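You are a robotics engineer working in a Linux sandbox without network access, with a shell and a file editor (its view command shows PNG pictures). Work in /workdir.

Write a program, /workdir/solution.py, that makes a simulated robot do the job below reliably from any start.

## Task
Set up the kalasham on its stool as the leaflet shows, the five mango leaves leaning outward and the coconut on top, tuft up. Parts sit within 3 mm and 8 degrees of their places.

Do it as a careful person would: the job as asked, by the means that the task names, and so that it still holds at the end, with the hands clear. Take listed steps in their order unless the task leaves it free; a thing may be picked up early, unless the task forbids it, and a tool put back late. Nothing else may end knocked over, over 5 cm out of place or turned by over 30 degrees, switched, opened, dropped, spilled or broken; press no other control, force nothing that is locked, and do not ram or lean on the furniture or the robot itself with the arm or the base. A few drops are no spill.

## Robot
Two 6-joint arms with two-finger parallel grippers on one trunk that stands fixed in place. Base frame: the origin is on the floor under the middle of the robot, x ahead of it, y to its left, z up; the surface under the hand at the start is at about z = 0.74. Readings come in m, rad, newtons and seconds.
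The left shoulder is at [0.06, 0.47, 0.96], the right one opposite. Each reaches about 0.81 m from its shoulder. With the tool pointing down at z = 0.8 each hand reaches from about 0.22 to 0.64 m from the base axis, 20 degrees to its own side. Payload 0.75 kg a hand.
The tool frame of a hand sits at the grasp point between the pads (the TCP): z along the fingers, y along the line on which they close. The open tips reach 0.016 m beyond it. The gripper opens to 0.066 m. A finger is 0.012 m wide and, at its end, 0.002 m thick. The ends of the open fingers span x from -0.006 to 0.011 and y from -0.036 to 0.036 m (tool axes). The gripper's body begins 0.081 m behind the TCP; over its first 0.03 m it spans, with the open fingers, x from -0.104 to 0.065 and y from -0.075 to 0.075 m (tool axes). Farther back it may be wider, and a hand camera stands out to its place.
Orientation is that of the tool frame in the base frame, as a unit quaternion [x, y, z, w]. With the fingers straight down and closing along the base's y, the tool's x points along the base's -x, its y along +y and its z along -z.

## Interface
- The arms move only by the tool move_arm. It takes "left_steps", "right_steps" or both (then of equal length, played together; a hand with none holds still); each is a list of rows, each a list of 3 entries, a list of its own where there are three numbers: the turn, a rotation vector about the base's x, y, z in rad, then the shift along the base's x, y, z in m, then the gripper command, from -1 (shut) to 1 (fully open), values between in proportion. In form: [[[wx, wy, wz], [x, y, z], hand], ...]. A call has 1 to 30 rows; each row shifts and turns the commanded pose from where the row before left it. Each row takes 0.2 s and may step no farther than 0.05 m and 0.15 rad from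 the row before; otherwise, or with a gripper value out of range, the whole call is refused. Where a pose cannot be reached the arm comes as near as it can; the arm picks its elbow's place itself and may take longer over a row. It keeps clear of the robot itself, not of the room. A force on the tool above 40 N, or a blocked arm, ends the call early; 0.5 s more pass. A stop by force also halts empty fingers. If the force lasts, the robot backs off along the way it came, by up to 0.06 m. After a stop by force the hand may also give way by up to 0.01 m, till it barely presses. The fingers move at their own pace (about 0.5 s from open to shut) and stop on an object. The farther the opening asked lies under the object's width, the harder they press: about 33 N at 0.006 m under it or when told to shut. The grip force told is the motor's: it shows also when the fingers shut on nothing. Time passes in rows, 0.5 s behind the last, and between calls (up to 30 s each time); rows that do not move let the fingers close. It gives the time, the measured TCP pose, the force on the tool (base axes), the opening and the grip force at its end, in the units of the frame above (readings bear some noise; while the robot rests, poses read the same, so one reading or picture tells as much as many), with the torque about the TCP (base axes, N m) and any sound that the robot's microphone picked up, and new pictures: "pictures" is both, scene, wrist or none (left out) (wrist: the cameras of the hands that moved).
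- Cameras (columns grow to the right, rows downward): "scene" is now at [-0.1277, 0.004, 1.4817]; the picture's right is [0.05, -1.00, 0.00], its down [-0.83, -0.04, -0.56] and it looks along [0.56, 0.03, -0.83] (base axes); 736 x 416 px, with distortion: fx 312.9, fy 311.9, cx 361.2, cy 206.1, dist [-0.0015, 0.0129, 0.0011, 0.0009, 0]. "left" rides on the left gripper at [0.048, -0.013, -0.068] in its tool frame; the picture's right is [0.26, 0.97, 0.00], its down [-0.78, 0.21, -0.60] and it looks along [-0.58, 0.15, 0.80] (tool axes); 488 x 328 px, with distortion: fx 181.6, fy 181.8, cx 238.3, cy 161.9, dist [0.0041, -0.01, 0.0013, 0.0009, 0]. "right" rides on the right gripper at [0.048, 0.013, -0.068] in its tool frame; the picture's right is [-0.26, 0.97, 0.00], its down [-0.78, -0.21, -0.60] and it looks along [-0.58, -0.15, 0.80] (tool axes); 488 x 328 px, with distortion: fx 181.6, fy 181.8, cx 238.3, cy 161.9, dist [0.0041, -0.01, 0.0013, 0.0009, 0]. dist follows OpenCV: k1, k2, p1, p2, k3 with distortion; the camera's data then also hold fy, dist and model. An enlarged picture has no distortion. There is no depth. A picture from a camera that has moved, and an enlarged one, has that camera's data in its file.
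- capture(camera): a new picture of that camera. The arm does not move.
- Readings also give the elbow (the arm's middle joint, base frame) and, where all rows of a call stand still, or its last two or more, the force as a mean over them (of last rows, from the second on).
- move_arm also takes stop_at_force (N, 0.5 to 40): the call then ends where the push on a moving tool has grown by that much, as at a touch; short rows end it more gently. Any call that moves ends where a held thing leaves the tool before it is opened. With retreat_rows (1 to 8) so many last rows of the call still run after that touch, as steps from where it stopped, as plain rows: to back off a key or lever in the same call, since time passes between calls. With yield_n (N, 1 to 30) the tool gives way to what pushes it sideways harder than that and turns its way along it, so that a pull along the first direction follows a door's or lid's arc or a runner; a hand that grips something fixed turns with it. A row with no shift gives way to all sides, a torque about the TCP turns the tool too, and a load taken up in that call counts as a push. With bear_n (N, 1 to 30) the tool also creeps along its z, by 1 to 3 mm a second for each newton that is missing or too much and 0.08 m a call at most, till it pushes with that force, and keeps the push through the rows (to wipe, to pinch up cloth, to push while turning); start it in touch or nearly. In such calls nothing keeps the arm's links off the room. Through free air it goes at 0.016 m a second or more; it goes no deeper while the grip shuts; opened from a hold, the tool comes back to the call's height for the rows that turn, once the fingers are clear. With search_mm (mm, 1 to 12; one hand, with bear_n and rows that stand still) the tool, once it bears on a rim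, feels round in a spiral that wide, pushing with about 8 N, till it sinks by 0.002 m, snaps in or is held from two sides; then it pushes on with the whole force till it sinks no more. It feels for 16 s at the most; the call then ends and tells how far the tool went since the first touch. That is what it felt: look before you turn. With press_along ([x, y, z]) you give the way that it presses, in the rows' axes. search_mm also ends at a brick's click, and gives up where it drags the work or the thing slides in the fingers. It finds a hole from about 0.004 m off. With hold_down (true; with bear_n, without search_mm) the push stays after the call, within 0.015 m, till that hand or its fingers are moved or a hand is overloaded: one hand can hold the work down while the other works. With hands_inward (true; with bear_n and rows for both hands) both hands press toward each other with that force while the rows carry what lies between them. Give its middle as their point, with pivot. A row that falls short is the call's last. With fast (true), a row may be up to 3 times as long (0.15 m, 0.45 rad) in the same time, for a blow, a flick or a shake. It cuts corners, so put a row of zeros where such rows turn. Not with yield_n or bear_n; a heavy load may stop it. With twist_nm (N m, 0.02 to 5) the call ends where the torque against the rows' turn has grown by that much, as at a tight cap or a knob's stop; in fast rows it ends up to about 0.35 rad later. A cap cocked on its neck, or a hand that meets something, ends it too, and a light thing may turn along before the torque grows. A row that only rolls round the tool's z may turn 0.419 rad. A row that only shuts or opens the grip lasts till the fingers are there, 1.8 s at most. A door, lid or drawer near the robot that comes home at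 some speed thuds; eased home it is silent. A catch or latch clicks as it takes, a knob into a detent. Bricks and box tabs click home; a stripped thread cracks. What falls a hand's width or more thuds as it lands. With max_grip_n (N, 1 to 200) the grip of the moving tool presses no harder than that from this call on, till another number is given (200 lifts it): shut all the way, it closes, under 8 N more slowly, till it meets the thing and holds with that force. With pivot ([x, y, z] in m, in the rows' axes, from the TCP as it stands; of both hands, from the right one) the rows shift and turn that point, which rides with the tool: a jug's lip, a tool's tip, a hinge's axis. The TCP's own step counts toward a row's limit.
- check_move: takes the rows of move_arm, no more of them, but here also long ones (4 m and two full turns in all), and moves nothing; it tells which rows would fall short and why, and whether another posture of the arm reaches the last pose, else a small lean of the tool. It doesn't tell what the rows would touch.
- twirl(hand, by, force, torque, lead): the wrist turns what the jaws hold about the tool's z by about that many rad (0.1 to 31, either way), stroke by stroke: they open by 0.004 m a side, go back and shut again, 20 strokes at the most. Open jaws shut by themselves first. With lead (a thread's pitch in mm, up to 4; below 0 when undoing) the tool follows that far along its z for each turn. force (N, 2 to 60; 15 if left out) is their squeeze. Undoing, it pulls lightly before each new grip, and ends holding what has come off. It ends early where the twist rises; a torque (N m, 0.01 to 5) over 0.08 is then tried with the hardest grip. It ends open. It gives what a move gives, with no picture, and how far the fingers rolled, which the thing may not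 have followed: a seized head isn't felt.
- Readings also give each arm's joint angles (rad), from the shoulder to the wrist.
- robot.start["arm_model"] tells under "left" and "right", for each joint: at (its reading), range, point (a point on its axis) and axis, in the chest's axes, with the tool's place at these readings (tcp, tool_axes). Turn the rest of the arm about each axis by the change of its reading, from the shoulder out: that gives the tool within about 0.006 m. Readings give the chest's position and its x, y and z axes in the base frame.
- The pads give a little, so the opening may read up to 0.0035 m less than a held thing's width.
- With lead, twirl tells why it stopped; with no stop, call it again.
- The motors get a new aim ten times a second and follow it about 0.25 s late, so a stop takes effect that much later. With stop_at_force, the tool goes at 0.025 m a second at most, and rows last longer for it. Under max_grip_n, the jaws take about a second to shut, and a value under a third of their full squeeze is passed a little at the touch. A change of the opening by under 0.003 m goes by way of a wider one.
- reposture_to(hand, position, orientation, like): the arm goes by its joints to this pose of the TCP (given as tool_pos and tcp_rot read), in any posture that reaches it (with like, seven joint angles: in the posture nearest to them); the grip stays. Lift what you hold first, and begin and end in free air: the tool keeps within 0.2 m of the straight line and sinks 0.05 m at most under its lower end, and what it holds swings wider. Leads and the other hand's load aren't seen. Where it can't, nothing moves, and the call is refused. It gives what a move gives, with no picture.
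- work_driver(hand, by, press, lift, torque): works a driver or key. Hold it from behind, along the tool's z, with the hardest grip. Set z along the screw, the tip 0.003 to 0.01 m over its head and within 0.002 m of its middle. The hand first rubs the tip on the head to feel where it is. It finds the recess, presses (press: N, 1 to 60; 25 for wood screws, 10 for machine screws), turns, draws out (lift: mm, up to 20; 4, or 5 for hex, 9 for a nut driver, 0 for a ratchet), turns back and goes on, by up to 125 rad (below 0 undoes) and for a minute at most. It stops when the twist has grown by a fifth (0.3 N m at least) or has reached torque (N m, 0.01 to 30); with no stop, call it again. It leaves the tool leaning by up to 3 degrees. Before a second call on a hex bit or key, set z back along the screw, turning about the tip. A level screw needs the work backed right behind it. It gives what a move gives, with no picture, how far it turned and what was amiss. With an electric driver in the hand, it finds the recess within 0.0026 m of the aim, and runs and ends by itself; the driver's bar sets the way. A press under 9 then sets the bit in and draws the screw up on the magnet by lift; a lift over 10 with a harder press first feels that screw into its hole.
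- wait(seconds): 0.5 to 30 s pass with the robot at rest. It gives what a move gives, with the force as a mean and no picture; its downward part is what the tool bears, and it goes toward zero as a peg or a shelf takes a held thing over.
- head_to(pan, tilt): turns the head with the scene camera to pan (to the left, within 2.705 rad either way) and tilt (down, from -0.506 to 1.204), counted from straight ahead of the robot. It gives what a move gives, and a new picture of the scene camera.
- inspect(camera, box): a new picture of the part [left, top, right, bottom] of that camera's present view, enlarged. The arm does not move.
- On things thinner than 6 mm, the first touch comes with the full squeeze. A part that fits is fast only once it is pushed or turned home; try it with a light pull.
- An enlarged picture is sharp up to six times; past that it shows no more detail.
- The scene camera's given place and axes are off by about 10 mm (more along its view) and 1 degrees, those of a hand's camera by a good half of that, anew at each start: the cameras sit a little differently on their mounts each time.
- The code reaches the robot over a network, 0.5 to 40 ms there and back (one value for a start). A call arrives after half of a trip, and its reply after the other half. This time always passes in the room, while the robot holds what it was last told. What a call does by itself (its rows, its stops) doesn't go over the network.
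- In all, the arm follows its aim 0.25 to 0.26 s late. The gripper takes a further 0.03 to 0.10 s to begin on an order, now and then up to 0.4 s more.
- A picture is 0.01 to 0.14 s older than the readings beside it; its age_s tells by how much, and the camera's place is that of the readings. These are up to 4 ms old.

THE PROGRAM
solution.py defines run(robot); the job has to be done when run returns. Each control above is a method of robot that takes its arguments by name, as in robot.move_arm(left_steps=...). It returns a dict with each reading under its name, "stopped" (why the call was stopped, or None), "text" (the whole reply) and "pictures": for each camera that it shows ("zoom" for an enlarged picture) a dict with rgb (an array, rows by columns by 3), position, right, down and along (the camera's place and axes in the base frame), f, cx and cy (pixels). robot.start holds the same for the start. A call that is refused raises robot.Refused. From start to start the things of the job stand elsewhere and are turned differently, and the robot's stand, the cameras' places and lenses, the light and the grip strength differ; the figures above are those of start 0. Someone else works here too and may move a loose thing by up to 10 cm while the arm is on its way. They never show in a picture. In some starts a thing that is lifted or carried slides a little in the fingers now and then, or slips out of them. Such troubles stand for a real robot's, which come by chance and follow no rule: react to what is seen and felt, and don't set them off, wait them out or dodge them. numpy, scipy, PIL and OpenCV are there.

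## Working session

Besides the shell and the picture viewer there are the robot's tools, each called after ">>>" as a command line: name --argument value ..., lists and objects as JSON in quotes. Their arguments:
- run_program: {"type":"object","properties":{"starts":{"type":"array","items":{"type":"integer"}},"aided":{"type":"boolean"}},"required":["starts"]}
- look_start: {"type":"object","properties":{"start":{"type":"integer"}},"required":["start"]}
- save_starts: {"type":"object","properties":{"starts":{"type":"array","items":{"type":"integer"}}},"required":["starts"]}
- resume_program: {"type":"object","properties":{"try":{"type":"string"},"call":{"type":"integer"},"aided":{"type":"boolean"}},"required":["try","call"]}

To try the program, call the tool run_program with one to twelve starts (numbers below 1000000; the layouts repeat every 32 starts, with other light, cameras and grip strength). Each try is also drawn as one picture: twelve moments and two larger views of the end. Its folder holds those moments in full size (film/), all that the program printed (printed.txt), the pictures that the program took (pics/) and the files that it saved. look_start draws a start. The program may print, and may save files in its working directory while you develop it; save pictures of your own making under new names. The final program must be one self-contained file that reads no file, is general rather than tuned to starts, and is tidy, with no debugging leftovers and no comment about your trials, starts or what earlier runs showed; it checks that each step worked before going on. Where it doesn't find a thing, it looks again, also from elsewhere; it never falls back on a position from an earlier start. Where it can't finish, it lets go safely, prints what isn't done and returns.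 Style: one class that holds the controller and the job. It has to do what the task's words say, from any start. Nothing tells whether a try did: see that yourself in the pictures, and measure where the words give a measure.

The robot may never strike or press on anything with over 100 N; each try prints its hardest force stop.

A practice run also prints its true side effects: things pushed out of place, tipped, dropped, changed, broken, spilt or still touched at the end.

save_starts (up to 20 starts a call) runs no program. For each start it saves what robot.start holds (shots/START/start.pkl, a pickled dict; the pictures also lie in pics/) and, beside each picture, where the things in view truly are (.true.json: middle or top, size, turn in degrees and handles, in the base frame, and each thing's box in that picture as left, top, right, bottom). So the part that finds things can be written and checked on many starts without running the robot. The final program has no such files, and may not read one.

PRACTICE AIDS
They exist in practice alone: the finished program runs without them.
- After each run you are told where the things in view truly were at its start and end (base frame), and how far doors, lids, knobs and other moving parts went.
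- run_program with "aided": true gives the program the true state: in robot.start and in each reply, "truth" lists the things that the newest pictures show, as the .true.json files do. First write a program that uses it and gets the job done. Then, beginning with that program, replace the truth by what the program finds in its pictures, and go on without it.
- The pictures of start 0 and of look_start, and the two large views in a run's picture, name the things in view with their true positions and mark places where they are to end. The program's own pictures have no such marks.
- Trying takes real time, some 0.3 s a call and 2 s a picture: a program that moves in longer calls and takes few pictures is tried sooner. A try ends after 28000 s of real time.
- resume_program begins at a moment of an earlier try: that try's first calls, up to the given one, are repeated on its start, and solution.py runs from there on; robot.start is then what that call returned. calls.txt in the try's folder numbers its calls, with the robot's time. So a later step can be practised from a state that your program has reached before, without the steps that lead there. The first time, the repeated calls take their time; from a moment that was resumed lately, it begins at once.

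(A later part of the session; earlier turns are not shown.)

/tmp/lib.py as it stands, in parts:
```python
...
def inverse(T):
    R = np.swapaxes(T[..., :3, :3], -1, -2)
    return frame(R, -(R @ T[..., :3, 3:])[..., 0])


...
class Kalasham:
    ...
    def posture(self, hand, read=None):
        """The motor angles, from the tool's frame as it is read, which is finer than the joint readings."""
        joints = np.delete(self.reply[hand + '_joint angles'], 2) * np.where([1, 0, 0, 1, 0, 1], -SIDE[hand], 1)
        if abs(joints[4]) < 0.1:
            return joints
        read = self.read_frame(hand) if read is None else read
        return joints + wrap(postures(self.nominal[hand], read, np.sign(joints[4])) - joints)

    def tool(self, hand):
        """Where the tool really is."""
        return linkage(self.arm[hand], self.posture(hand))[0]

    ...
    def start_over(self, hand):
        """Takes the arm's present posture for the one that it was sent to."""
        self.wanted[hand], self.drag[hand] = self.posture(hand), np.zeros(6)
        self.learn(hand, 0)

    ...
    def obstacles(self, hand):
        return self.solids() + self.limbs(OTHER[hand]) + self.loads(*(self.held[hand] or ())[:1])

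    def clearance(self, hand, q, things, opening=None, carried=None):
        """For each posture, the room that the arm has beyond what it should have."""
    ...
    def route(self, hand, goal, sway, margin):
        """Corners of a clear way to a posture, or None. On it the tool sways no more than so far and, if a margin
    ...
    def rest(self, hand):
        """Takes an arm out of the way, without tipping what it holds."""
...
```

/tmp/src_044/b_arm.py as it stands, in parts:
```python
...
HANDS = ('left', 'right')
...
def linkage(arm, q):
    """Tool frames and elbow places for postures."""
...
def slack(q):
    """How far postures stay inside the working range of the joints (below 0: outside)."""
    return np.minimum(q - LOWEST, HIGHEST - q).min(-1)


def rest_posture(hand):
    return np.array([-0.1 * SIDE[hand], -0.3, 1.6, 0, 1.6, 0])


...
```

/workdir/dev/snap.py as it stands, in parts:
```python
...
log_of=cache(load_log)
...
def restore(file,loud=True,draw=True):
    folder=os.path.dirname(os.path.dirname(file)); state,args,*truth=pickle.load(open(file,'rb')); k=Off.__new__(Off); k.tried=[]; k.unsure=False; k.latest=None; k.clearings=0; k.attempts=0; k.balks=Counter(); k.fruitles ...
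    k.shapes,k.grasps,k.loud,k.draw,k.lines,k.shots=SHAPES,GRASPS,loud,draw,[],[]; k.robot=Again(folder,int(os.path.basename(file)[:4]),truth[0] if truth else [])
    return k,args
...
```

```bash
cd /workdir; cat src/m_core.py; cat src/c_solids.py | sed -n 1,140p; cat dev/snap.py
```

```text
# ---------------------------------------------------------------- the controller and the job

class Setback(Exception):
    """A step didn't work out; the job looks again and goes on from what it sees."""


class Kalasham:
    """Builds the kalasham: it looks, plans, moves, and checks each step in its pictures."""

    patience = 30

    def __init__(self, robot):
        self.robot, self.reply = robot, robot.start
        self.random = np.random.default_rng(1)
        self.lens = {name: robot.start['pictures'][name] for name in ('scene',) + HANDS}
        self.mount = {hand: inverse(self.read_frame(hand)) @ camera_frame(self.lens[hand]) for hand in HANDS}
        self.nominal = {hand: make_arm(hand, self.mount[hand]) for hand in HANDS}
        self.arm = dict(self.nominal)
        self.head = camera_frame(self.lens['scene'])
        self.opening = {hand: WIDEST for hand in HANDS}
        self.held, self.idle_force = dict.fromkeys(HANDS), dict.fromkeys(HANDS, 0)
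        self.wanted, self.drag, self.aim = {}, {}, {}
        for hand in HANDS:
            self.start_over(hand)
        self.shapes = make_shapes()
        self.grasps = {kind: make_grasps(kind, self.shapes[kind]) for kind in SEATS}
        self.at = dict(trunk=np.eye(4))
        self.white = {}
        self.done, self.latest, self.placings = [], None, Counter()
        self.attempts, self.balks = 0, Counter()
        self.tried, self.misses, self.blanks = [], [], []
        self.relays, self.crowds = {}, {}
        self.clearings, self.fruitless, self.ready, self.unsure = 0, 0, False, False

    # ------------------------------------------------------------ readings and motion

    def read_frame(self, hand):
        return frame(Rotation.from_quat(self.reply[hand + '_tcp_rot']).as_matrix(), self.reply[hand + '_tool_pos'])

    def posture(self, hand, read=None):
        """The motor angles, from the tool's frame as it is read, which is finer than the joint readings."""
        joints = np.delete(self.reply[hand + '_joint angles'], 2) * np.where([1, 0, 0, 1, 0, 1], -SIDE[hand], 1)
        if abs(joints[4]) < 0.1:
            return joints
        read = self.read_frame(hand) if read is None else read
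        return joints + wrap(postures(self.nominal[hand], read, np.sign(joints[4])) - joints)

    def tool(self, hand):
        """Where the tool really is."""
        return linkage(self.arm[hand], self.posture(hand))[0]

    def width(self, hand):
        return self.reply[hand + '_grip_width']

    def empty(self, hand):
        """Whether the fingers are shut on nothing: on the thinnest blade they press harder than on each other."""
        return self.width(hand) < EMPTY and self.reply[hand + '_finger_force'] < 1.13 * self.idle_force[hand]

    def reach(self, hand, T):
        """The posture for a tool frame."""
        q = postures(self.arm[hand], T)
        if np.min(slack(q)) < -0.05:
            raise Setback(f'the {hand} hand cannot reach there')
        return q

    def asked(self, hand, q):
        """The frame to ask for, so that the soft joints come to a posture."""
        arm = self.nominal[hand]
        return linkage(arm, q + FRICTION * self.drag[hand] + SAG * levers(arm, q, -0.1 * UP))[0]

    def start_over(self, hand):
        """Takes the arm's present posture for the one that it was sent to."""
        self.wanted[hand], self.drag[hand] = self.posture(hand), np.zeros(6)
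        self.learn(hand, 0)

    def learn(self, hand, share):
        """Allows for a share of the last miss in the moves that follow."""
        self.aim[hand] = self.asked(hand, self.wanted[hand] + share * (self.posture(hand) - self.wanted[hand]))

    def play(self, hand, way, still=0, **options):
        """Sends postures as rows, one each, and then rows that stand still."""
        grip = float(np.clip(2 * self.opening[hand] / WIDEST - 1, -1, 1))
        rows = []
        for q in way:
            self.drag[hand] = np.clip(self.drag[hand] + (q - self.wanted[hand]) / 0.004, -1, 1)
            last, T = self.aim[hand], self.asked(hand, q)
            self.wanted[hand], self.aim[hand] = q, T
            turn, shift = rotvec(T[:3, :3] @ last[:3, :3].T), (T - last)[:3, 3]
            count = int(max(length(turn) / 0.148, length(shift) / 0.049)) + 1
            rows += [[(turn / count).tolist(), (shift / count).tolist(), grip]] * count
        rows += [[[0, 0, 0], [0, 0, 0], grip]] * still
        for first in range(0, len(rows), 30):
            try:
                self.reply = self.robot.move_arm(**{hand + '_steps': rows[first:first + 30]}, **options)
            except self.robot.Refused as refusal:
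                self.start_over(hand)
                raise Setback(f'a move of the {hand} arm was refused') from refusal
            if self.reply['stopped'] or 'out of reach' in self.reply['text']:
                self.start_over(hand)
                if 'left the tool' in self.reply['text']:
                    self.held[hand] = None
                raise Setback(f'the {hand} arm stopped: {self.reply["stopped"] or "out of reach"}')

    def paced(self, hand, corners, pace=1.0):
        """Postures a row apart along a way from the last one through the corners, eased at both ends."""
        corners = np.vstack([self.wanted[hand], corners])
        fine = np.vstack([np.linspace(a, b, 24, endpoint=False) for a, b in zip(corners, corners[1:])] + [corners[-1]])
        T = linkage(self.nominal[hand], fine)[0]
        turn = length(rotvec(T[1:, :3, :3] @ np.swapaxes(T[:-1, :3, :3], 1, 2)))
        cost = np.max([length(np.diff(T[:, :3, 3], axis=0)) / 0.04, turn / 0.13,
                       np.abs(np.diff(fine, axis=0)).max(1) / 0.16], 0) / pace
        done = np.r_[0, np.cumsum(cost + 1e-9)]
        count = int(np.ceil(done[-1] + 0.7))
        shares = np.minimum(0.5 + 0.5 * np.minimum(np.arange(count), np.arange(count)[::-1]), 1)
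        shares = shares if shares.sum() >= done[-1] else np.r_[shares[:1], 1, shares[1:]]
        at = np.cumsum(shares) / shares.sum() * done[-1]
        return np.column_stack([np.interp(at, done, column) for column in fine.T])

    def move(self, hand, corners, pace=1.0, still=0):
        self.play(hand, self.paced(hand, corners, pace), still)

    def glide(self, hand, *frames, pace=0.15, still=1):
        """Moves the tool slowly and straight through frames near by."""
        self.move(hand, self.reach(hand, np.array(frames)), pace, still)

    def miss(self, hand, goal, point):
        """How far a point that rides with the tool is from where a tool frame would have it."""
        return carry(self.tool(hand), point) - carry(goal, point)

    def settle(self, hand, goal, onward, point=FINGERTIP, limit=0.8 * MM):
        """Brings the tool exactly to a frame, each joint running up the way that it will go on."""
        q, line = self.reach(hand, goal), unit((onward - goal)[:3, 3])
        run_up = np.where(self.reach(hand, onward) > q, -RUN_UP, RUN_UP)
        sideways = self.across(hand, q, q + run_up, point, line)
        run_up = run_up * np.clip(6 * MM / sideways, 0.6, 1)
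        for attempt in range(6):
            way = list(self.paced(hand, q + run_up, 0.4))
            self.play(hand, way + [q + run_up * share for share in (1, 0.65, 0.3, 0)], still=2)
            off = self.miss(hand, goal, point)
            if length(off - 0.6 * line * (off @ line)) < limit * (1 + attempt / 8):
                break
            self.learn(hand, 1 if attempt == 0 else 0.6)

    def across(self, hand, a, b, point, line):
        return length(np.cross(np.diff(carry(linkage(self.arm[hand], [a, b])[0], point), axis=0)[0], line))

    def grip(self, hand, opening, **options):
        self.opening[hand] = min(opening, WIDEST)
        self.play(hand, [], still=5, **options)

    # ------------------------------------------------------------ looking

    def eye(self, camera):
        """A view without a picture: what the camera would show now."""
        blind = [part for hand in HANDS for part in self.limbs(hand)[:1 if hand == camera else None]]
        view = dict(lens_view(self.lens[camera], self.head), camera=camera, blind=blind,
                    doubt=VIEW_DOUBT[camera != 'scene'])
        if camera != 'scene':
            view.update(q=self.posture(camera), T=self.tool(camera) @ self.arm[camera]['mount'])
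        return view

    def look(self, camera, points=None, box=None):
        """An enlarged picture that holds the points, as a view from where the camera really is."""
        eye = self.eye(camera)
        size = np.array(eye['rgb'].shape[1::-1])
        if points is not None:
            uv = np.clip(project(eye, points), 0, size)
            half = np.clip(((uv.max(0) - uv.min(0)) / 2 / size).max(), 1 / 12, 0.5) * size
            middle = np.clip((uv.max(0) + uv.min(0)) / 2, half, size - half)
            box = np.r_[middle - half, middle + half]
        box = [int(round(x)) for x in ((0, 0, *size) if box is None else box)]
        picture = self.robot.inspect(camera=camera, box=box)['pictures']['zoom']
        return dict(eye, **lens_view(picture, eye['T']), white=self.white.get(camera))

    def overview(self):
        """The whole work area through the head's camera, put together from enlarged pictures."""
        size = np.array(self.lens['scene']['rgb'].shape[1::-1])
        uv = np.clip(project(self.eye('scene'), WORK_AREA), 0, size)
        tile = size // 4
        counts = np.ceil((uv.max(0) - uv.min(0)) / (tile - 4)).astype(int)
        low = np.minimum(uv.min(0), size - tile)
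        high = np.maximum(uv.max(0) - tile, low)
        corners = np.column_stack(combinations(*[np.linspace(*span) for span in zip(low, high, counts)])).astype(int)
        tiles = [self.look('scene', box=np.r_[corner, corner + tile]) for corner in corners]
        return dict(mosaic(tiles), doubt=doubt(0, 0))

# ---------------------------------------------------------------- solids
# A solid is a dict: "distance" (signed, from points in its frame), "edges" (what an eye at a given
# place sees of it: points, tangents and kinds), "skin" (points on it), "middle", "reach" and
# maybe "rough" (how far its outline strays).

PLAIN, GREEN, VEIN = 0, 1, 2
TABLE, FELT = 0.74, 0.749
EMPTY, WIDEST = 0.0004, 0.066
WORK_AREA = np.array([(x, y, z) for x in (0.19, 0.88) for y in (-0.58, 0.58) for z in (TABLE, 0.88)])


def box_distance(P, middle, half):
    d = np.abs(P - middle) - half
    return length(np.maximum(d, 0)) + np.minimum(np.maximum(np.maximum(d[..., 0], d[..., 1]), d[..., 2]), 0)


def box_skin(middle, half, pitch):
    grid = np.meshgrid(*[np.linspace(-h, h, int(2 * h / pitch) + 2) for h in half], indexing='ij')
    P = np.stack(grid, -1).reshape(-1, 3)
    return P[(np.abs(P) > np.array(half) - 1e-9).any(1)] + middle


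def resample(line, count):
    line = np.asarray(line, float)
    s = np.r_[0, np.cumsum(length(np.diff(line, axis=0)))]
    return np.column_stack([np.interp(np.linspace(0, s[-1], count), s, c) for c in line.T])


def stroke(line, count, kind=PLAIN):
    """Edge samples along a polyline, without its very ends."""
    P = resample(line, count + 1)
    return (P[1:] + P[:-1]) / 2, unit(P[1:] - P[:-1]), np.full(count, kind)


def circle(radius, z, count=48, middle=(0, 0, 0)):
    a = np.arange(count) * 2 * np.pi / count
    return radius * heading(a) + z * UP + middle, heading(a + np.pi / 2), np.full(count, PLAIN)


def joined(strokes):
    return tuple(np.concatenate(part) for part in zip(*strokes))


def solid(distance, edges, skin):
    middle = (skin.min(0) + skin.max(0)) / 2
    sparse = skin[np.unique(np.rint(skin / (9 * MM)) @ [1e6, 1e3, 1], return_index=True)[1]]
    return dict(distance=distance, edges=edges, skin=skin, sparse=sparse, middle=middle,
                reach=length(skin - middle).max(), corners=box_skin(middle, skin.max(0) - middle, 9.0))


def lathe(outline, creases, flanks):
    """A turned solid from its closed (r, z) outline, its sharp circles and its smooth outer flanks."""
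    outline = np.array(outline, float)
    cell, low = 0.25 * MM, outline[:, 1].min() - 20 * MM
    size = ((outline.max(0) + 20 * MM - [0, low]) / cell).astype(int)
    mask = np.zeros(size[::-1], np.uint8)
    cv2.fillPoly(mask, [np.round((outline - [0, low]) / cell * 16).astype(np.int32)], 1, shift=4)
    table = (distance_transform_edt(1 - mask) - distance_transform_edt(mask) + mask) * cell

    def distance(P):
        at = np.stack([np.hypot(P[..., 0], P[..., 1]), P[..., 2] - low], -1) / cell
        inside = np.clip(at, 0, size - 1)
        i = np.rint(inside).astype(int)
        return table[i[..., 1], i[..., 0]] + length(at - inside) * cell * 0.7

    fixed = [circle(r, z) for r, z in creases]
    sides = [stroke(np.array(line, float), 120)[:2] for line in flanks]

    def edges(eye):
        found = list(fixed)
        for P, T in sides:
            c = np.clip((P[:, 0] - T[:, 0] * (P[:, 1] - eye[2]) / T[:, 1]) / max(np.hypot(*eye[:2]), 1e-6), -1, 1)
            a = np.arccos(c)
            steps = np.hypot(length(np.diff(P, axis=0)), P[1:, 0] * np.diff(a)) * (np.abs(c[1:] + c[:-1]) < 2)
            s = np.r_[0, np.cumsum(steps)]
            r, z, tr, tz, a = (np.interp(np.arange(MM, s[-1], 2.7 * MM), s, x) for x in (*P.T, *T.T, a))
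            for sign in (-1, 1):
                out = heading(bearing(eye) + sign * a)
                points = r[:, None] * out + z[:, None] * UP
                normal = tz[:, None] * out - tr[:, None] * UP
                found.append((points, unit(np.cross(normal, points - eye)), np.full(len(r), PLAIN)))
        return joined(found)

    ring = resample(np.vstack([outline, outline[:1]]), int(length(np.diff(outline, axis=0)).sum() / (5 * MM)) + 2)
    skin = np.vstack([circle(r, z, int(r * 2 * np.pi / (5 * MM)) + 1)[0] for r, z in ring])
    return solid(distance, edges, skin)


def smooth(points, count=40):
    """A rounded curve through a few (r, z) points."""
    points = np.array(points, float)
    s = np.r_[0, np.cumsum(length(np.diff(points, axis=0)))]
    return CubicSpline(s, points)(np.linspace(0, s[-1], count))


def rectangle(half_x, half_y, z, counts, x=0.0):
    corners = np.array([[-1, -1], [1, -1], [1, 1], [-1, 1], [-1, -1]]) * [half_x, half_y] + [x, 0]
    return [stroke([[*a, z], [*b, z]], counts[i % 2]) for i, (a, b) in enumerate(zip(corners, corners[1:]))]


def make_collar(flange=52.5, under=16.0, deck=19.0, cup=(29.7, 26.4, 24.0), bore=(20.1, 14.0), spigot=22.6,
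                at=44.45, half=(4.5, 7.2), top=33.0):
    outline = [(bore[0], 0), (spigot, 0), (spigot, under), (flange, under), (flange, deck), (cup[0], deck),
               (cup[0], cup[2]), (cup[1], cup[2]), bore]
    body = lathe(np.array(outline) * MM,
                 np.array([(flange, under), (flange, deck), (cup[0], cup[2]), (cup[1], cup[2]), (bore[0], 0),
                           (spigot, 0)]) * MM, [])
    turns = [rot(UP * k * 72 * DEG) for k in range(5)]
    middle, size = np.array([at, 0, (deck + top) / 2]) * MM, np.array([*half, (top - deck) / 2]) * MM
    lines = rectangle(*half, top, (4, 6), at)
    lines += [stroke([(at + i * half[0], j * half[1], deck + 1), (at + i * half[0], j * half[1], top - 1)], 5)
              for i in (-1, 1) for j in (-1, 1)]
    P, T, kind = joined(lines)
    sockets = [(P @ R.T * MM, T @ R.T, kind) for R in turns]

    def distance(P):
        a = wrap(np.arctan2(P[..., 1], P[..., 0]), 72 * DEG)
        r = np.hypot(P[..., 0], P[..., 1])
        folded = np.stack([r * np.cos(a), r * np.sin(a), P[..., 2]], -1)
        return np.minimum(body['distance'](P), box_distance(folded, middle, size))

    skin = np.vstack([body['skin']] + [box_skin(middle, size, 5 * MM) @ R.T for R in turns])
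    return solid(distance, lambda eye: joined([body['edges'](eye)] + sockets), skin)


def make_leaf(stem=(1.45, 4.1, 24.8), span=92.8, lean=(29.5, 44.7, 57.6), fold=(0.11, 0.45), vein=0.8,
              widths=(5.5, 9.45, 12.2, 15.75, 17.3, 16.1, 12.9, 7.9, 1.0)):
    """The stem stands on the origin along z; the blade leans toward x, its rims folded up a little."""
    s = np.linspace(0, 1, 161)
    tilt = np.polyval(np.polyfit([0, 0.5, 1], lean, 2), s) * DEG
    along = np.column_stack([np.sin(tilt), 0 * s, np.cos(tilt)])
    outward = np.cross(EY, along)
    spine = (stem[2] * UP + np.vstack([[0, 0, 0], np.cumsum(along[1:] + along[:-1], 0) * span / 320])) * MM
    half = PchipInterpolator([0, 0.06, 0.125, 0.25, 0.4, 0.55, 0.7, 0.85, 1], widths)(s) * MM
    size = np.array([stem[0], stem[1], stem[2] / 2]) * MM
    grid = np.stack(np.meshgrid(*[np.arange(-40, 130) * MM] * 2, indexing='ij'), -1)
    nearest = cKDTree(spine[:, ::2]).query(grid)[1]

    def surface(i, y):
        return spine[i] + y[:, None] * EY - fold[0] * np.abs(y)[:, None] * outward[i]
"restores the program's state at a snapshot of a run"
import tools
from tools import *
exec(compile(open('/workdir/dev/rec.py').read(),'rec.py','exec'),tools.__dict__)
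from tools import Dev, drawn, TRUE
from functools import cache
SHAPES=make_shapes(); GRASPS={k:make_grasps(k,SHAPES[k]) for k in SEATS}
log_of=cache(load_log)
class Again:
    "gives the logged replies again"
    def __init__(s,folder,n,truth): s.L=log_of(folder); s.n=n; s.truth=truth; s.start=s.L[0][2]
    def __getattr__(s,name):
        def call(**kw):
            s.n+=1; assert s.L[s.n][0]==name,(s.n,name); r=with_rgb(s.L[s.n][2]); s.truth=r.get('truth') or s.truth; return r
        return call
class Off(Dev):
    def say(s,*a): s.lines.append(' '.join(map(str,a))); s.loud and print(s.lines[-1])
    def snap(s,*a): pass
    def picture(s,tag,names,views):
        items=[(s.shape(n),s.where(n)) for n in names if n in s.at or s.holder(n)]
        if items and s.draw: s.shots.append(np.hstack([drawn(v,items) for v in views]))
    def unpacked(s,d):
        v=dict(d,blind=[(s.shapes[x] if isinstance(x,str) else getattr(tools,x[0])(*x[1:]),T) for x,T in d['blind']])
        if 'rgb' not in v: v['rgb']=cv2.imread(s.robot.L[d['call']][2]['pictures']['zoom']['file'])[...,::-1].copy()
        return v
def restore(file,loud=True,draw=True):
    folder=os.path.dirname(os.path.dirname(file)); state,args,*truth=pickle.load(open(file,'rb')); k=Off.__new__(Off); k.tried=[]; k.unsure=False; k.latest=None; k.clearings=0; k.attempts=0; k.balks=Counter(); k.fruitless=0; k.blanks=[]; k.misses=[]; k.idle_force=dict(left=0,right=0); k.astray={}; k.relays={}; k.crowds={}; k.placings=dict.fromkeys(PARTS,0); k.__dict__.update(state)
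    k.shapes,k.grasps,k.loud,k.draw,k.lines,k.shots=SHAPES,GRASPS,loud,draw,[],[]; k.robot=Again(folder,int(os.path.basename(file)[:4]),truth[0] if truth else [])
    return k,args
def snaps(run,pat='*'): return sorted(glob.glob(f'/workdir/runs/{run}/snap/{pat}.pkl'))
def sheet(ims,cols=2,path='/tmp/v.png',scale=1):
    h=max(i.shape[0] for i in ims); w=max(i.shape[1] for i in ims); ims=[np.pad(i,((0,h-i.shape[0]),(0,w-i.shape[1]),(0,0))) for i in ims]; ims+=[0*ims[0]]*(-len(ims)%cols)
    cv2.imwrite(path,cv2.resize(np.vstack([np.hstack(ims[i:i+cols]) for i in range(0,len(ims),cols)]),None,fx=scale,fy=scale,interpolation=cv2.INTER_AREA))
```

```bash
cd /workdir; awk '$1>=530 && $1<=605' runs/044_start1042/log.txt | cut -c1-200; sed -n '575,580p' runs/044_start1042/calls.txt | cut -c1-400; sed -n '538,546p' runs/044_start1014/calls.txt | cut -c1-300; cat dev/rec.py
```

```text
 532  960s   fit pot 0.61 0.74/66 0.78/45 0.80/65 moved 1.4mm 0.0° 
 532  960s   fit stool 0.76 0.71/160 0.92/86 0.71/95 moved 0.2mm 0.0° 
 532  960s   misfit pot [ 0.1 -1.  -1.2] 0.0°
 532  960s   fit marigold 0.64 0.73/51 0.67/36 0.67/52 moved 1.0mm 2.0° 
 532  960s   fit pot 0.54 0.74/66 0.81/45 0.79/65 moved 0.1mm 0.0° 
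 532  960s   misfit marigold [ 0.8  0.6 -0. ] 2.0°
 532  960s   fit collar 0.62 0.77/319 0.64/330 0.67/237 moved 0.7mm 0.7° 
 532  960s   fit pot 0.53 0.76/66 0.79/44 0.78/66 moved 0.1mm 0.0° 
 532  960s   misfit collar [-0.2 -0.5  0.3] 1.2°
 532  960s   fit leaf3 0.64 0.72/90 0.87/33 0.74/47 moved 2.7mm 3.0° 
 532  960s   fit collar 0.62 0.77/317 0.64/329 0.67/236 moved 0.1mm 0.0° 
 532  960s   misfit leaf3 [0.3 0.1 0.3] 3.0°
 532  960s   fit leaf1 0.72 0.83/90 0.88/44 0.64/51 moved 2.8mm 3.2° 
 532  960s   fit collar 0.62 0.77/318 0.64/328 0.68/236 moved 0.1mm 0.0° 
 532  960s   misfit leaf1 [-0.2  0.4  0.3] 3.3°
 532  960s   fit leaf4 0.65 0.88/53 0.62/38 0.58/23 moved 2.4mm 2.2° 
 532  960s   fit collar 0.62 0.77/317 0.64/329 0.68/238 moved 0.1mm 0.0° 
 532  960s   misfit leaf4 [ 0.1  1.  -1. ] 2.5°
 532  960s   fit leaf5 0.64 0.91/53 0.67/78 0.68/46 moved 2.7mm 3.1° 
 532  960s   fit collar 0.62 0.77/318 0.63/329 0.67/238 moved 0.1mm 0.0° 
 532  960s   misfit leaf5 [-0.2 -0.8 -0.6] 3.1°
 532  960s   fit leaf2 0.66 0.72/37 0.89/42 0.76/45 moved 2.2mm 2.3° 
 532  960s   fit collar 0.62 0.77/338 0.64/327 0.66/254 moved 0.1mm 0.0° 
 532  960s   misfit leaf2 [-0.3  0.3  0.6] 2.4°
 532  960s reviewed ['ring', 'pot', 'marigold', 'collar', 'leaf3', 'leaf1', 'leaf4', 'leaf5', 'leaf2']
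 533  960s   fit stool 0.66 0.66/160 moved 0.2mm 0.0° 
 536  975s   see coconut left ['coconut 0.79 ']
 536  975s approach left coconut w28 tip [  7.   7. 111.] cost 0.0
 540  984s   fit coconut 0.80 0.86/149 0.86/81 moved 0.3mm 0.4° 
 544  993s   settle x3 [-0.3  1.  -0.4]
 546  997s   grip left miss [ 0.2  0.2 -0.4] -> [ 1.5  0.8 -0.1] w 26.3 F 29.9 lean 58
 549 1000s   load coconut 0.77 0.84/37 0.85/33 tries 1 shift [-0.7 -0.1 -0.5] turn [-0.  1. -0.] w 26.3 
 549 1000s put down left
 552 1019s   settle x1 [0.7 0.3 4.2]
 555 1024s   grip left miss [-1.1 -0.4  0.4] -> [-1.5 -0.8  1.6] w 49.6 F 0.1 lean 59
 558 1031s   fit stool 0.66 0.66/160 moved 0.0mm 0.0° 
 561 1036s   see coconut left ['coconut 0.82 ']
 561 1036s approach left coconut w28 tip [  9.   5. 111.] cost 0.0
 564 1040s   fit coconut 0.68 0.82/148 0.61/152 moved 1.6mm 1.6° 
 567 1047s   settle x2 [-0.3 -0.1 -0.6]
 569 1051s   grip left miss [-0.2  0.1  0. ] -> [ 0.3  0.  -0.1] w 27.3 F 29.7 lean 63
 572 1054s   load coconut 0.75 0.71/39 0.81/122 tries 1 shift [-0.1  0.1  0.6] turn [-1.  1. -2.] w 27.3 
 577 1073s   load coconut 0.68 0.69/34 0.73/58 tries 2 shift [ 3.3 -0.8  1. ] turn [ 1. 21.  2.] w 27.1 
 577 1073s put down left
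 578 1079s SETBACK Setback: the left arm stopped: stopped in row 4 (left hand): the force on the tool passed its limit at 40 N (the readings are from after the stop); the commanded pose is now the mea
 581 1086s   load coconut 0.91 0.98/33 0.93/41 tries 1 shift [-0.4  0.1 -1.2] turn [-0. -0. -0.] w 27.1 
 581 1086s review
 582 1086s   fit stool 0.65 0.66/160 moved 0.0mm 0.0° 
 582 1086s   posts 2
 590 1112s   fit pot 0.52 0.74/67 0.56/31 0.75/57 moved 1.9mm 0.1° 
 590 1112s   fit stool 0.79 0.71/160 0.90/57 0.87/94 moved 0.1mm 0.0° 
 590 1112s   misfit pot [-0.1 -1.9 -0.1] 0.1°
 590 1112s   fit marigold 0.68 0.73/51 0.66/12 0.76/27 moved 1.8mm 0.5° 
 590 1112s   fit pot 0.49 0.73/68 0.61/27 0.80/58 moved 0.1mm 0.0° 
 590 1112s   misfit marigold [ 0.7 -1.5  0.4] 0.5°
 590 1112s   fit collar 0.72 0.75/334 0.82/303 0.72/328 moved 1.3mm 0.4° 
 590 1112s   fit pot 0.46 0.71/69 0.58/25 0.77/59 moved 0.2mm 0.0° 
 590 1112s   misfit collar [-0.9 -0.2  0.8] 0.5°
 590 1112s   fit leaf3 0.62 0.68/88 0.93/27 0.63/76 moved 4.1mm 2.8° 
 590 1112s   fit collar 0.72 0.75/334 0.82/302 0.72/329 moved 0.1mm 0.0° 
 590 1112s   misfit leaf3 [ 1.6 -0.2 -1.3] 2.8°
 590 1112s   fit leaf1 0.64 0.79/85 0.60/56 0.72/26 moved 2.7mm 5.4° 
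 590 1112s   fit collar 0.72 0.76/333 0.82/301 0.72/329 moved 0.1mm 0.0° 
 590 1112s   misfit leaf1 [-0.5  1.4  1.1] 5.6°
 590 1112s   fit leaf4 0.78 0.83/53 0.87/54 0.87/26 moved 2.6mm 2.4° 
 590 1112s   fit collar 0.72 0.76/333 0.81/310 0.72/329 moved 0.1mm 0.0° 
 590 1112s   misfit leaf4 [-0.2 -0.5  0.4] 2.4°
 590 1112s   fit leaf5 0.69 0.89/53 0.72/85 0.86/27 moved 3.3mm 5.0° 
 590 1112s   fit collar 0.72 0.76/333 0.81/309 0.73/321 moved 0.1mm 0.0° 
 590 1112s   misfit leaf5 [ 1.3 -1.1 -1.1] 5.1°
 590 1112s   fit leaf2 0.66 0.73/43 0.82/54 0.80/42 moved 3.1mm 3.6° 
 590 1112s   fit collar 0.73 0.76/332 0.81/309 0.73/326 moved 0.1mm 0.0° 
 590 1112s   misfit leaf2 [ 1.1 -0.5  0.3] 3.8°
 590 1112s reviewed ['ring', 'pot', 'marigold', 'collar', 'leaf3', 'leaf1', 'leaf4', 'leaf5', 'leaf2']
 590 1112s put down left
 593 1141s   settle x1 [1.1 0.3 2.5]
 595 1144s   grip left miss [0.2 0.  2.6] -> [-0.5 -1.3  3.7] w 51.2 F 0.0 lean 38
 598 1150s   fit stool 0.68 0.69/146 moved 0.0mm 0.0° 
 601 1154s   see coconut right ['coconut 0.72 ']
 601 1154s approach right coconut w28 tip [ -4.   7. 111.] cost 0.0
 604 1159s   fit coconut 0.69 0.71/101 0.78/88 moved 2.5mm 1.6° 
575 1073.4 s move_arm
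576 1073.4 s inspect
577 1073.5 s inspect
578 1079.0 s move_arm
579 1085.9 s move_arm
580 1086.0 s inspect
538 928.6 s move_arm
539 930.8 s move_arm
540 932.7 s move_arm
541 934.4 s move_arm
542 936.1 s move_arm
543 938.5 s move_arm
544 952.3 s move_arm
545 954.2 s move_arm
546 956.5 s move_arm


# ======== development harness
import pickle, time, sys, os, traceback, copy
np.set_printoptions(precision=3, suppress=True, linewidth=170)
TRUE=dict(ring='pot ring',pot='kalasham pot',marigold='marigold',collar='collar',coconut='coconut',leaf='mango',stool='stool')
STATE=('arm','head','mount','nominal','at','held','opening','wanted','drag','aim','white','done','reply','lens','random')
class Recorder:
    def __init__(s,robot):
        s.robot=robot; s.start=robot.start; s.Refused=robot.Refused; s.n=0; s.file=open('log.pkl','wb'); s.truth={}; s.keep(robot.start); s.put('start',{},robot.start)
    def keep(s,r):
        if r.get('truth'): s.truth=r['truth']
    def put(s,name,kw,r):
        r=dict(r); r['pictures']={c:{k:v for k,v in p.items() if k!='rgb'} for c,p in r.get('pictures',{}).items()}
        pickle.dump((name,kw,r),s.file); s.file.flush()
    def __getattr__(s,name):
        def call(**kw):
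            r=getattr(s.robot,name)(**kw); s.n+=1; s.put(name,kw,r); s.keep(r)
            odd=[l for l in r.get('text','').split('\n') if 'reach' in l or 'sound' in l or 'hear' in l or 'microphone' in l]
            if r.get('stopped') or odd:
                with open('log.txt','a') as f: print('!! call',s.n,r.get('stopped'),odd,file=f)
            return r
        return call
def true(robot,name): return [t for t in robot.start['truth'] if name in t['name']]
def slim(view): return {k:v for k,v in view.items() if k not in('tones','blind','hsv')}
def drawn(view,items,size=330):
    im=np.ascontiguousarray(view['rgb'][...,::-1]); al=[outline(view,sh,T,[it for j,it in enumerate(items) if j!=k]) for k,(sh,T) in enumerate(items)]
    a=np.vstack([project(view,carry(T,sh['sparse'])) for sh,T in items]); a=np.clip(a,0,im.shape[1::-1]); c=(a.min(0)+a.max(0))/2; h=max((a.max(0)-a.min(0)).max()/2*1.25,20); k=size/2/h
    im=cv2.warpAffine(im,np.column_stack([k*np.eye(2),size/2-k*c]),(size,size),flags=cv2.INTER_CUBIC)
    for P,uv,n,kind in al:
        for p in uv: cv2.circle(im,tuple(int(x*16) for x in (p-c)*k+size/2),12,(255,255,0),-1,cv2.LINE_AA,4)
    return im
_mf,_ml=make_fingers,make_limb
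def make_fingers(o): return dict(_mf(o),tag=('make_fingers',o))
def make_limb(a,b): return dict(_ml(a,b),tag=('make_limb',a,b))
RATED=[]; _rated=rated
def rated(kind,shape,result,views):
    r=_rated(kind,shape,result,views); RATED.append((r,views)); return r
class Dev(Kalasham):
    def say(s,*a):
        with open('log.txt','a') as f: print('%4d %4.0fs'%(s.robot.n,s.reply['clock']),*a,file=f)
    def look(s,*a,**k):
        v=super().look(*a,**k); v['call']=s.robot.n; return v
    def packed(s,v):
        names={id(x):n for n,x in s.shapes.items()}
        d={k:v[k] for k in('T','f','c','camera','q','white','doubt','call') if k in v}
        d['blind']=[(names.get(id(x)) or x.get('tag',('make_housing',)),T) for x,T in v['blind']]
        if v['rgb'].shape[1]>800: d['rgb']=v['rgb']
        return d
    def state(s):
        d={k:getattr(s,k) for k in vars(s) if k not in('robot','shapes','grasps','crowds')}; d['reply']={k:v for k,v in s.reply.items() if k!='pictures'}
        d['lens']={c:dict(p,rgb=np.zeros(p['rgb'].shape[:2]+(0,),np.uint8)) for c,p in s.lens.items()}; return d
    def snap(s,tag,*args):
        os.makedirs('snap',exist_ok=True); pickle.dump((s.state(),args,s.robot.truth),open('snap/%04d_%s.pkl'%(s.robot.n,tag),'wb'))
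    def versus(s,name):
        t=[x for x in s.robot.truth if TRUE.get(kind_of(name),'?') in x['name']]
        if not t or not(name in s.at or s.holder(name)): return ''
        c=s.middle(name)+getattr(s,'gauge',0); x=min(t,key=lambda x:length(c-x['centre'])); T=s.where(name)
        return 'err%s tilt %.0f/%d'%(((c-x['centre'])*1000).round().astype(int),angle(T[:3,2],UP)/DEG,x['tilt'])
    def picture(s,tag,names,views):
        items=[(s.shape(n),s.where(n)) for n in names if n in s.at or s.holder(n)]
        if items: os.makedirs('fits',exist_ok=True); cv2.imwrite('fits/%04d_%s.jpg'%(s.robot.n,tag),np.hstack([drawn(v,items) for v in views]),[1,88])
    def best_rated(s,step=1):
        r=RATED[:]; RATED.clear(); i=max(range(0,len(r),step),key=lambda i:r[i][0]['worth']); return r[i:i+step],len(r)//step
    def measure(s,spreads,views,*a,**k):
        RATED.clear(); old={n:s.where(n) for n in spreads}; s.snap('measure',spreads,[s.packed(v) for v in views]); w=super().measure(spreads,views,*a,**k); R,tries=s.best_rated(len(spreads))
        for n,(r,v) in zip(spreads,R): s.say('  fit',n,'%.2f'%r['worth'],' '.join('%.2f/%d'%x for x in r['per_view']),'moved %.1fmm %.1f°'%(length(carry(old[n],s.shape(n)['middle'])-carry(r['T'],s.shape(n)['middle']))*1000,angle(old[n][:3,2],r['T'][:3,2])/DEG),s.versus(n))
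        s.picture(list(spreads)[0],spreads,R[0][1]); return w
    def measure_load(s,hand,*a):
        RATED.clear(); name,G=s.held[hand]; s.snap('load',hand); ok=super().measure_load(hand,*a); ((r,v),),tries=s.best_rated(); D=inverse(s.tool(hand))@r['T']
        s.say('  load',name,'%.2f'%r['worth'],' '.join('%.2f/%d'%x for x in r['per_view']),'tries',tries,'shift',((carry(D@inverse(G),FINGERTIP)-FINGERTIP)*1000).round(1),'turn',(rotvec((D@inverse(G))[:3,:3])/DEG).round(),'w %.1f'%(s.width(hand)*1000),s.versus(name))
        s.picture('load',[name],v); return ok
    def see(s,views,kind,near=None,least=0.4):
        RATED.clear(); s.snap('see',[s.packed(v) for v in views],kind,near); f=super().see(views,kind,near,least)
        w=lambda n:max([r['worth'] for r,_ in RATED if length(carry(r['T'],s.shape(n)['middle'])-s.middle(n))<1e-5],default=0)
        s.say('  see',kind,views[0]['camera'],[n+' %.2f '%w(n)+s.versus(n) for n in f]); s.picture('see'+kind,f,views); return f
    def misfit(s,name):
        m=super().misfit(name); T,S=s.where(name),s.seat_for(name); s.say('  misfit',name,((T-S)[:3,3]*1000).round(1),'%.1f°'%(m[2]/DEG)); return m
    def settle(s,hand,goal,onward,point=FINGERTIP,*a,**k):
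        n=s.robot.n; super().settle(hand,goal,onward,point,*a,**k); s.say('  settle x%d'%(s.robot.n-n),(s.miss(hand,goal,point)*1000).round(1))
    def grip(s,hand,opening,**k):
        goal=linkage(s.arm[hand],s.wanted[hand])[0]; a=s.miss(hand,goal,FINGERTIP); super().grip(hand,opening,**k)
        s.say('  grip',hand,'miss',(a*1000).round(1),'->',(s.miss(hand,goal,FINGERTIP)*1000).round(1),'w %.1f'%(s.width(hand)*1000),'F',s.reply[hand+'_finger_force'],'lean %.0f'%(angle(goal[:3,2],-UP)/DEG))
    def approach(s,hand,name,g): s.say('approach',hand,name,'w%.0f'%(g['width']*1000),'tip',(carry(g['at'],FINGERTIP)*1000).round(),'cost %.1f'%g['cost']); super().approach(hand,name,g)
    def place(s,hand,*a): s.say('place',hand,s.held[hand][0]); return super().place(hand,*a)
    def route(s,hand,goal,sway,margin):
        r=super().route(hand,goal,sway,margin)
        if r is None and margin is None: s.say('  no route',hand,'%.0f'%(sway/DEG),margin)
        return r
    def lookouts(s,*a,**k):
        p=super().lookouts(*a,**k); s.say('  posts',len(p)-1); return p
    def centre_marigold(s): s.say('CENTRE marigold'); return super().centre_marigold()
    def push_leaf(s,name,hand,st): s.say('PUSH',hand,name,s.middle(name).round(3),(st[-1]-st[0])[:2,3].round(3),'lean %.0f'%(angle(st[0][:3,2],-UP)/DEG),'z %.3f'%carry(st[0],FINGERTIP)[2]); return super().push_leaf(name,hand,st)
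    def swivel(s,name,turn): s.say('SWIVEL',name,'%.0f'%(turn/DEG)); return super().swivel(name,turn)
    def soon_barred(s,name):
        b=super().soon_barred(name)
        if b: s.say('BARRED',name,s.middle(name).round(3))
        return b
    def put_down(s,hand): s.say('put down',hand); return super().put_down(hand)
    def pass_over(s,hand): s.say('pass',hand); return super().pass_over(hand)
    def seated(s,name,*a):
        ok=super().seated(name,*a); s.say('SEATED' if ok else 'NOT SEATED',name,(s.offset(name)[:2]*1000).round(1) if name not in LEAVES else ''); return ok
    def calibrate(s):
        ok=super().calibrate(); t=[x for x in s.robot.start.get('truth',[]) if 'stool' in x['name']]
        if t: s.gauge=np.r_[(t[0]['centre']-s.at['stool'][:3,3])[:2],0]
        s.say('calibrated',ok,getattr(s,'gauge',None)); return ok
    def report(s,t):
        s.say('SETBACK' if 'Setback' in t else 'END',t)
        if sys.exc_info()[0] not in(None,Setback): s.say('!! CRASH',traceback.format_exc())
    def play(s,hand,way,still=0,**o):
        super().play(hand,way,still,**o)
        if sys._getframe(1).f_code.co_name=='draw_out': s.say('  draw',(s.tool(hand)[:3,3]*1000).round(1),s.reply[hand+'_contact_force'],s.reply[hand+'_finger_force'],'w %.1f'%(s.width(hand)*1000))
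    def review(s): s.snap('review'); s.say('review'); super().review(); s.say('reviewed',s.done)
    most=1050
    def advance(s,name):
        if s.robot.n>s.most: s.patience=0; raise Setback('too long')
        s.snap('advance',name); return super().advance(name)
```

```bash
cd /workdir; export OMP_NUM_THREADS=1 OPENBLAS_NUM_THREADS=1; cat > /tmp/w1.py <<'E'
import sys; sys.path.insert(0,'/workdir/dev')
from snap import *
k,a=restore('/workdir/runs/044_start1014/snap/0536_measure.pkl')
L=log_of('/workdir/runs/044_start1014')
G=k.held['right'][1]
k.reply=L[541][2]; T=k.tool('right')@G
k.held['left']=('leaf5',inverse(k.tool('left'))@T); k.held['right']=None
k.reply=L[543][2]; k.opening=dict(left=0,right=0.0137)
for h in HANDS:
    k.start_over(h); print(h,k.posture(h),k.tool(h)[:3,3],k.tool(h)[:3,2],'slack',slack(k.posture(h)),'clear',k.clearance(h,k.posture(h)[None],k.obstacles(h),carried=k.held[h]), 'elbow',linkage(k.arm[h],k.posture(h))[1])
print('stool',k.at['stool'][:3,3])
print(rest_posture('right'), k.clearance('right',rest_posture('right')[None],k.obstacles('right')))
names=list(k.at)+['f','h','fore','upper','load']
for n,t in zip(names,k.obstacles('right')):
    q=np.linspace(k.posture('right'),rest_posture('right'),12)
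    c=k.clearance('right',q,[t])
    if c.min()<0.02: print(n,(c*1000).round())
t=time.time()
print([k.route('right',rest_posture('right'),4,None) is not None for _ in range(10)],time.time()-t)
# if the left went first
k.play=lambda *a,**kw:None
def go(hand,goal,still=0):
    print('go',hand,goal,[k.route(hand,goal,4,None) is not None for _ in range(4)]); k.goal=goal
k.go=go
k.rest('left')
post=k.posture
k.posture=lambda hand,read=None: k.goal if hand=='left' else post(hand)
print([k.route('right',rest_posture('right'),4,None) is not None for _ in range(10)])
k.posture=post
k.reply=L[530][2]; print('before', k.posture('right'),k.tool('right')[:3,3])
for i in (531,532,533): print(i,L[i][0],{a:len(b) for a,b in L[i][1].items() if hasattr(b,'__len__')},L[i][2]['clock'])
pickle.dump(0,open('/tmp/x','wb'))
E
python3 /tmp/w1.py; cat src/b_arm.py
```

```text
left [-0.784  0.589  1.25   0.337  1.514  1.441] [0.441 0.18  0.911] [ 0.144  0.351 -0.925] slack 0.5859614331380198 clear [0.002] elbow [0.21  0.316 1.175]
right [ 1.202  0.834  1.42  -2.282  0.54  -0.233] [0.375 0.13  0.873] [ 0.677  0.681 -0.279] slack 0.3202297430677007 clear [0.001] elbow [ 0.155 -0.225  1.117]
stool [ 0.384 -0.092  0.78 ]
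[ 0.1 -0.3  1.6  0.   1.6  0. ] [0.014]
trunk [14. 14. 14. 14. 14. 14. 14. 14. 14. 14. 14. 14.]
board [14. 14. 14. 14. 14. 14. 14. 14. 14. 14. 14. 14.]
table [14. 14. 14. 14. 14. 14. 14. 14. 14. 14. 14. 14.]
wall [14. 14. 14. 14. 14. 14. 14. 14. 14. 14. 14. 14.]
rack [14. 14. 14. 14. 14. 14. 14. 14. 14. 14. 14. 14.]
stand [14. 14. 14. 14. 14. 14. 14. 14. 14. 14. 14. 14.]
leaflet [14. 14. 14. 14. 14. 14. 14. 14. 14. 14. 14. 14.]
stool [14. 14. 14. 14. 14. 14. 14. 14. 14. 14. 14. 14.]
coconut [14. 14. 14. 14. 14. 14. 14. 14. 14. 14. 14. 14.]
ring [14. 14. 14. 14. 14. 14. 14. 14. 14. 14. 14. 14.]
pot [14. 14. 14. 14. 14. 14. 14. 14. 14. 14. 14. 14.]
marigold [14. 14. 14. 14. 14. 14. 14. 14. 14. 14. 14. 14.]
collar [14.  3. 14. 14. 14. 14. 14. 14. 14. 14. 14. 14.]
leaf2 [14. -2. -9.  5. 14. 14. 14. 14. 14. 14. 14. 14.]
leaf3 [14. 14. 14.  6. 14. 14. 14. 14. 14. 14. 14. 14.]
leaf4 [ 8. -7. 14. 14. 14. 14. 14. 14. 14. 14. 14. 14.]
leaf1 [14. -4. -6. 14. 14. 14. 14. 14. 14. 14. 14. 14.]
f [14. 14. 14. 14. 14. 14. 14. 14. 14. 14. 14. 14.]
h [  1. -14.   8.  14.  14.  14.  14.  14.  14.  14.  14.  14.]
fore [14. 14. 14. 14. 14. 14. 14. 14. 14. 14. 14. 14.]
upper [14. 14. 14. 14. 14. 14. 14. 14. 14. 14. 14. 14.]
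load [14. 14. 14. 14. 14. 14. 14. 14. 14. 14. 14. 14.]
  no route right 229 None
  no route right 229 None
  no route right 229 None
  no route right 229 None
  no route right 229 None
  no route right 229 None
  no route right 229 None
  no route right 229 None
  no route right 229 None
  no route right 229 None
[False, False, False, False, False, False, False, False, False, False] 5.608927965164185
go left [-0.669  0.549  1.212  0.375  1.381  1.982] [True, True, True, True]
  no route right 229 None
  no route right 229 None
  no route right 229 None
  no route right 229 None
  no route right 229 None
  no route right 229 None
  no route right 229 None
[True, False, False, False, True, False, False, False, True, False]
# ---------------------------------------------------------------- arms
# Postures are six motor angles: waist, shoulder, elbow, forearm roll, wrist pitch, wrist roll. An arm is
# a dict of its dimensions; its "errors" say how the real one differs from the one that the readings assume.

HANDS = ('left', 'right')
SIDE = {'left': 1.0, 'right': -1.0}
OTHER = {'left': 'right', 'right': 'left'}
LOWEST = np.array([-2.0, -1.2, 0.42, -2.95, 0.22, -2.95])
HIGHEST = np.array([2.0, 1.245, 2.85, 2.95, 2.1, 2.95])
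WRIST_TO_TCP = 0.1997
FLANGE = np.array([[0, 0, 1.0], [0, 1, 0], [-1, 0, 0]])
# Expected size of the errors: joint zeros, shoulder place, link lengths, camera shift, camera turn.
ERROR_SPREAD = np.r_[[0.015] * 3, [0.05] * 3, [4 * MM] * 3, [2 * MM] * 3, [6 * MM] * 3, [0.01] * 3]
# How far the soft joints trail their aim, give way per metre of lever, and must move to slide again.
FRICTION = np.array([4.5, 12, 5, 2, 2, 4]) / 1000
SAG = np.array([0, 50, 25, 120, 50, 0]) / 1000
RUN_UP = np.array([10, 16, 16, 30, 26, 30]) / 1000


def make_arm(hand, mount, errors=np.zeros(len(ERROR_SPREAD))):
    return dict(zero=errors[:6], shoulder=np.array([0.06, 0.47 * SIDE[hand], 0.96]) + errors[6:9],
                links=np.array([0.06, 0.3, 0.3]) + errors[9:12],
                mount=frame(rot(errors[15:18]) @ mount[:3, :3], mount[:3, 3] + errors[12:15]))


def linkage(arm, q):
    """Tool frames and elbow places for postures."""
    q = np.asarray(q, float) + arm['zero']
    ahead, upper, fore = arm['links']
    waist = spin(2, q[..., 0])
    elbow = arm['shoulder'] + waist @ spin(1, q[..., 1]) @ np.array([ahead, 0, upper])
    forearm = waist @ spin(1, q[..., 1] + q[..., 2] - np.pi / 2)
    hand = forearm @ spin(0, q[..., 3]) @ spin(1, q[..., 4]) @ spin(0, q[..., 5])
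    return frame(hand @ FLANGE, elbow + forearm[..., 0] * fore + hand[..., 0] * WRIST_TO_TCP), elbow


def postures(arm, T, flip=1.0):
    """Postures for tool frames, elbow up; a frame out of reach gives a straight elbow."""
    ahead, upper, fore = arm['links']
    long, bend = np.hypot(ahead, upper), np.arctan2(ahead, upper)
    wrist = T[..., :3, 3] - T[..., :3, 2] * WRIST_TO_TCP - arm['shoulder']
    waist = np.arctan2(wrist[..., 1], wrist[..., 0])
    fold = np.arccos(np.clip((length(wrist) ** 2 - long ** 2 - fore ** 2) / (2 * long * fore), -1, 1))
    shoulder = (np.arctan2(length(wrist[..., :2]), wrist[..., 2]) - bend
                - np.arctan2(fore * np.sin(fold), long + fore * np.cos(fold)))
    M = spin(1, np.pi / 2 - shoulder - fold - bend) @ spin(2, -waist) @ T[..., :3, :3] @ FLANGE.T
    return np.stack([waist, shoulder, fold + bend, np.arctan2(flip * M[..., 1, 0], -flip * M[..., 2, 0]),
                     flip * np.arccos(np.clip(M[..., 0, 0], -1, 1)),
                     np.arctan2(flip * M[..., 0, 1], flip * M[..., 0, 2])], -1) - arm['zero']


def levers(arm, q, point):
    """How fast each joint raises a point of the tool."""
    return (carry(linkage(arm, q + 1e-4 * np.eye(6))[0], point) - carry(linkage(arm, q)[0], point))[:, 2] / 1e-4


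def slack(q):
    """How far postures stay inside the working range of the joints (below 0: outside)."""
    return np.minimum(q - LOWEST, HIGHEST - q).min(-1)


def rest_posture(hand):
    return np.array([-0.1 * SIDE[hand], -0.3, 1.6, 0, 1.6, 0])


def travel(a, b):
    """A measure of the way between postures, about in metres."""
    return length((a - b) * [0.5, 0.5, 0.35, 0.12, 0.2, 0.08])

Traceback (most recent call last):
  File "/tmp/w1.py", line 30, in <module>
    k.reply=L[530][2]; print('before', k.posture('right'),k.tool('right')[:3,3])
                                       ~~~~~~~~~^^^^^^^^^
  File "/tmp/lib.py", line 1452, in posture
    joints = np.delete(self.reply[hand + '_joint angles'], 2) * np.where([1, 0, 0, 1, 0, 1], -SIDE[hand], 1)
                       ~~~~~~~~~~^^^^^^^^^^^^^^^^^^^^^^^^
KeyError: 'right_joint angles'
```

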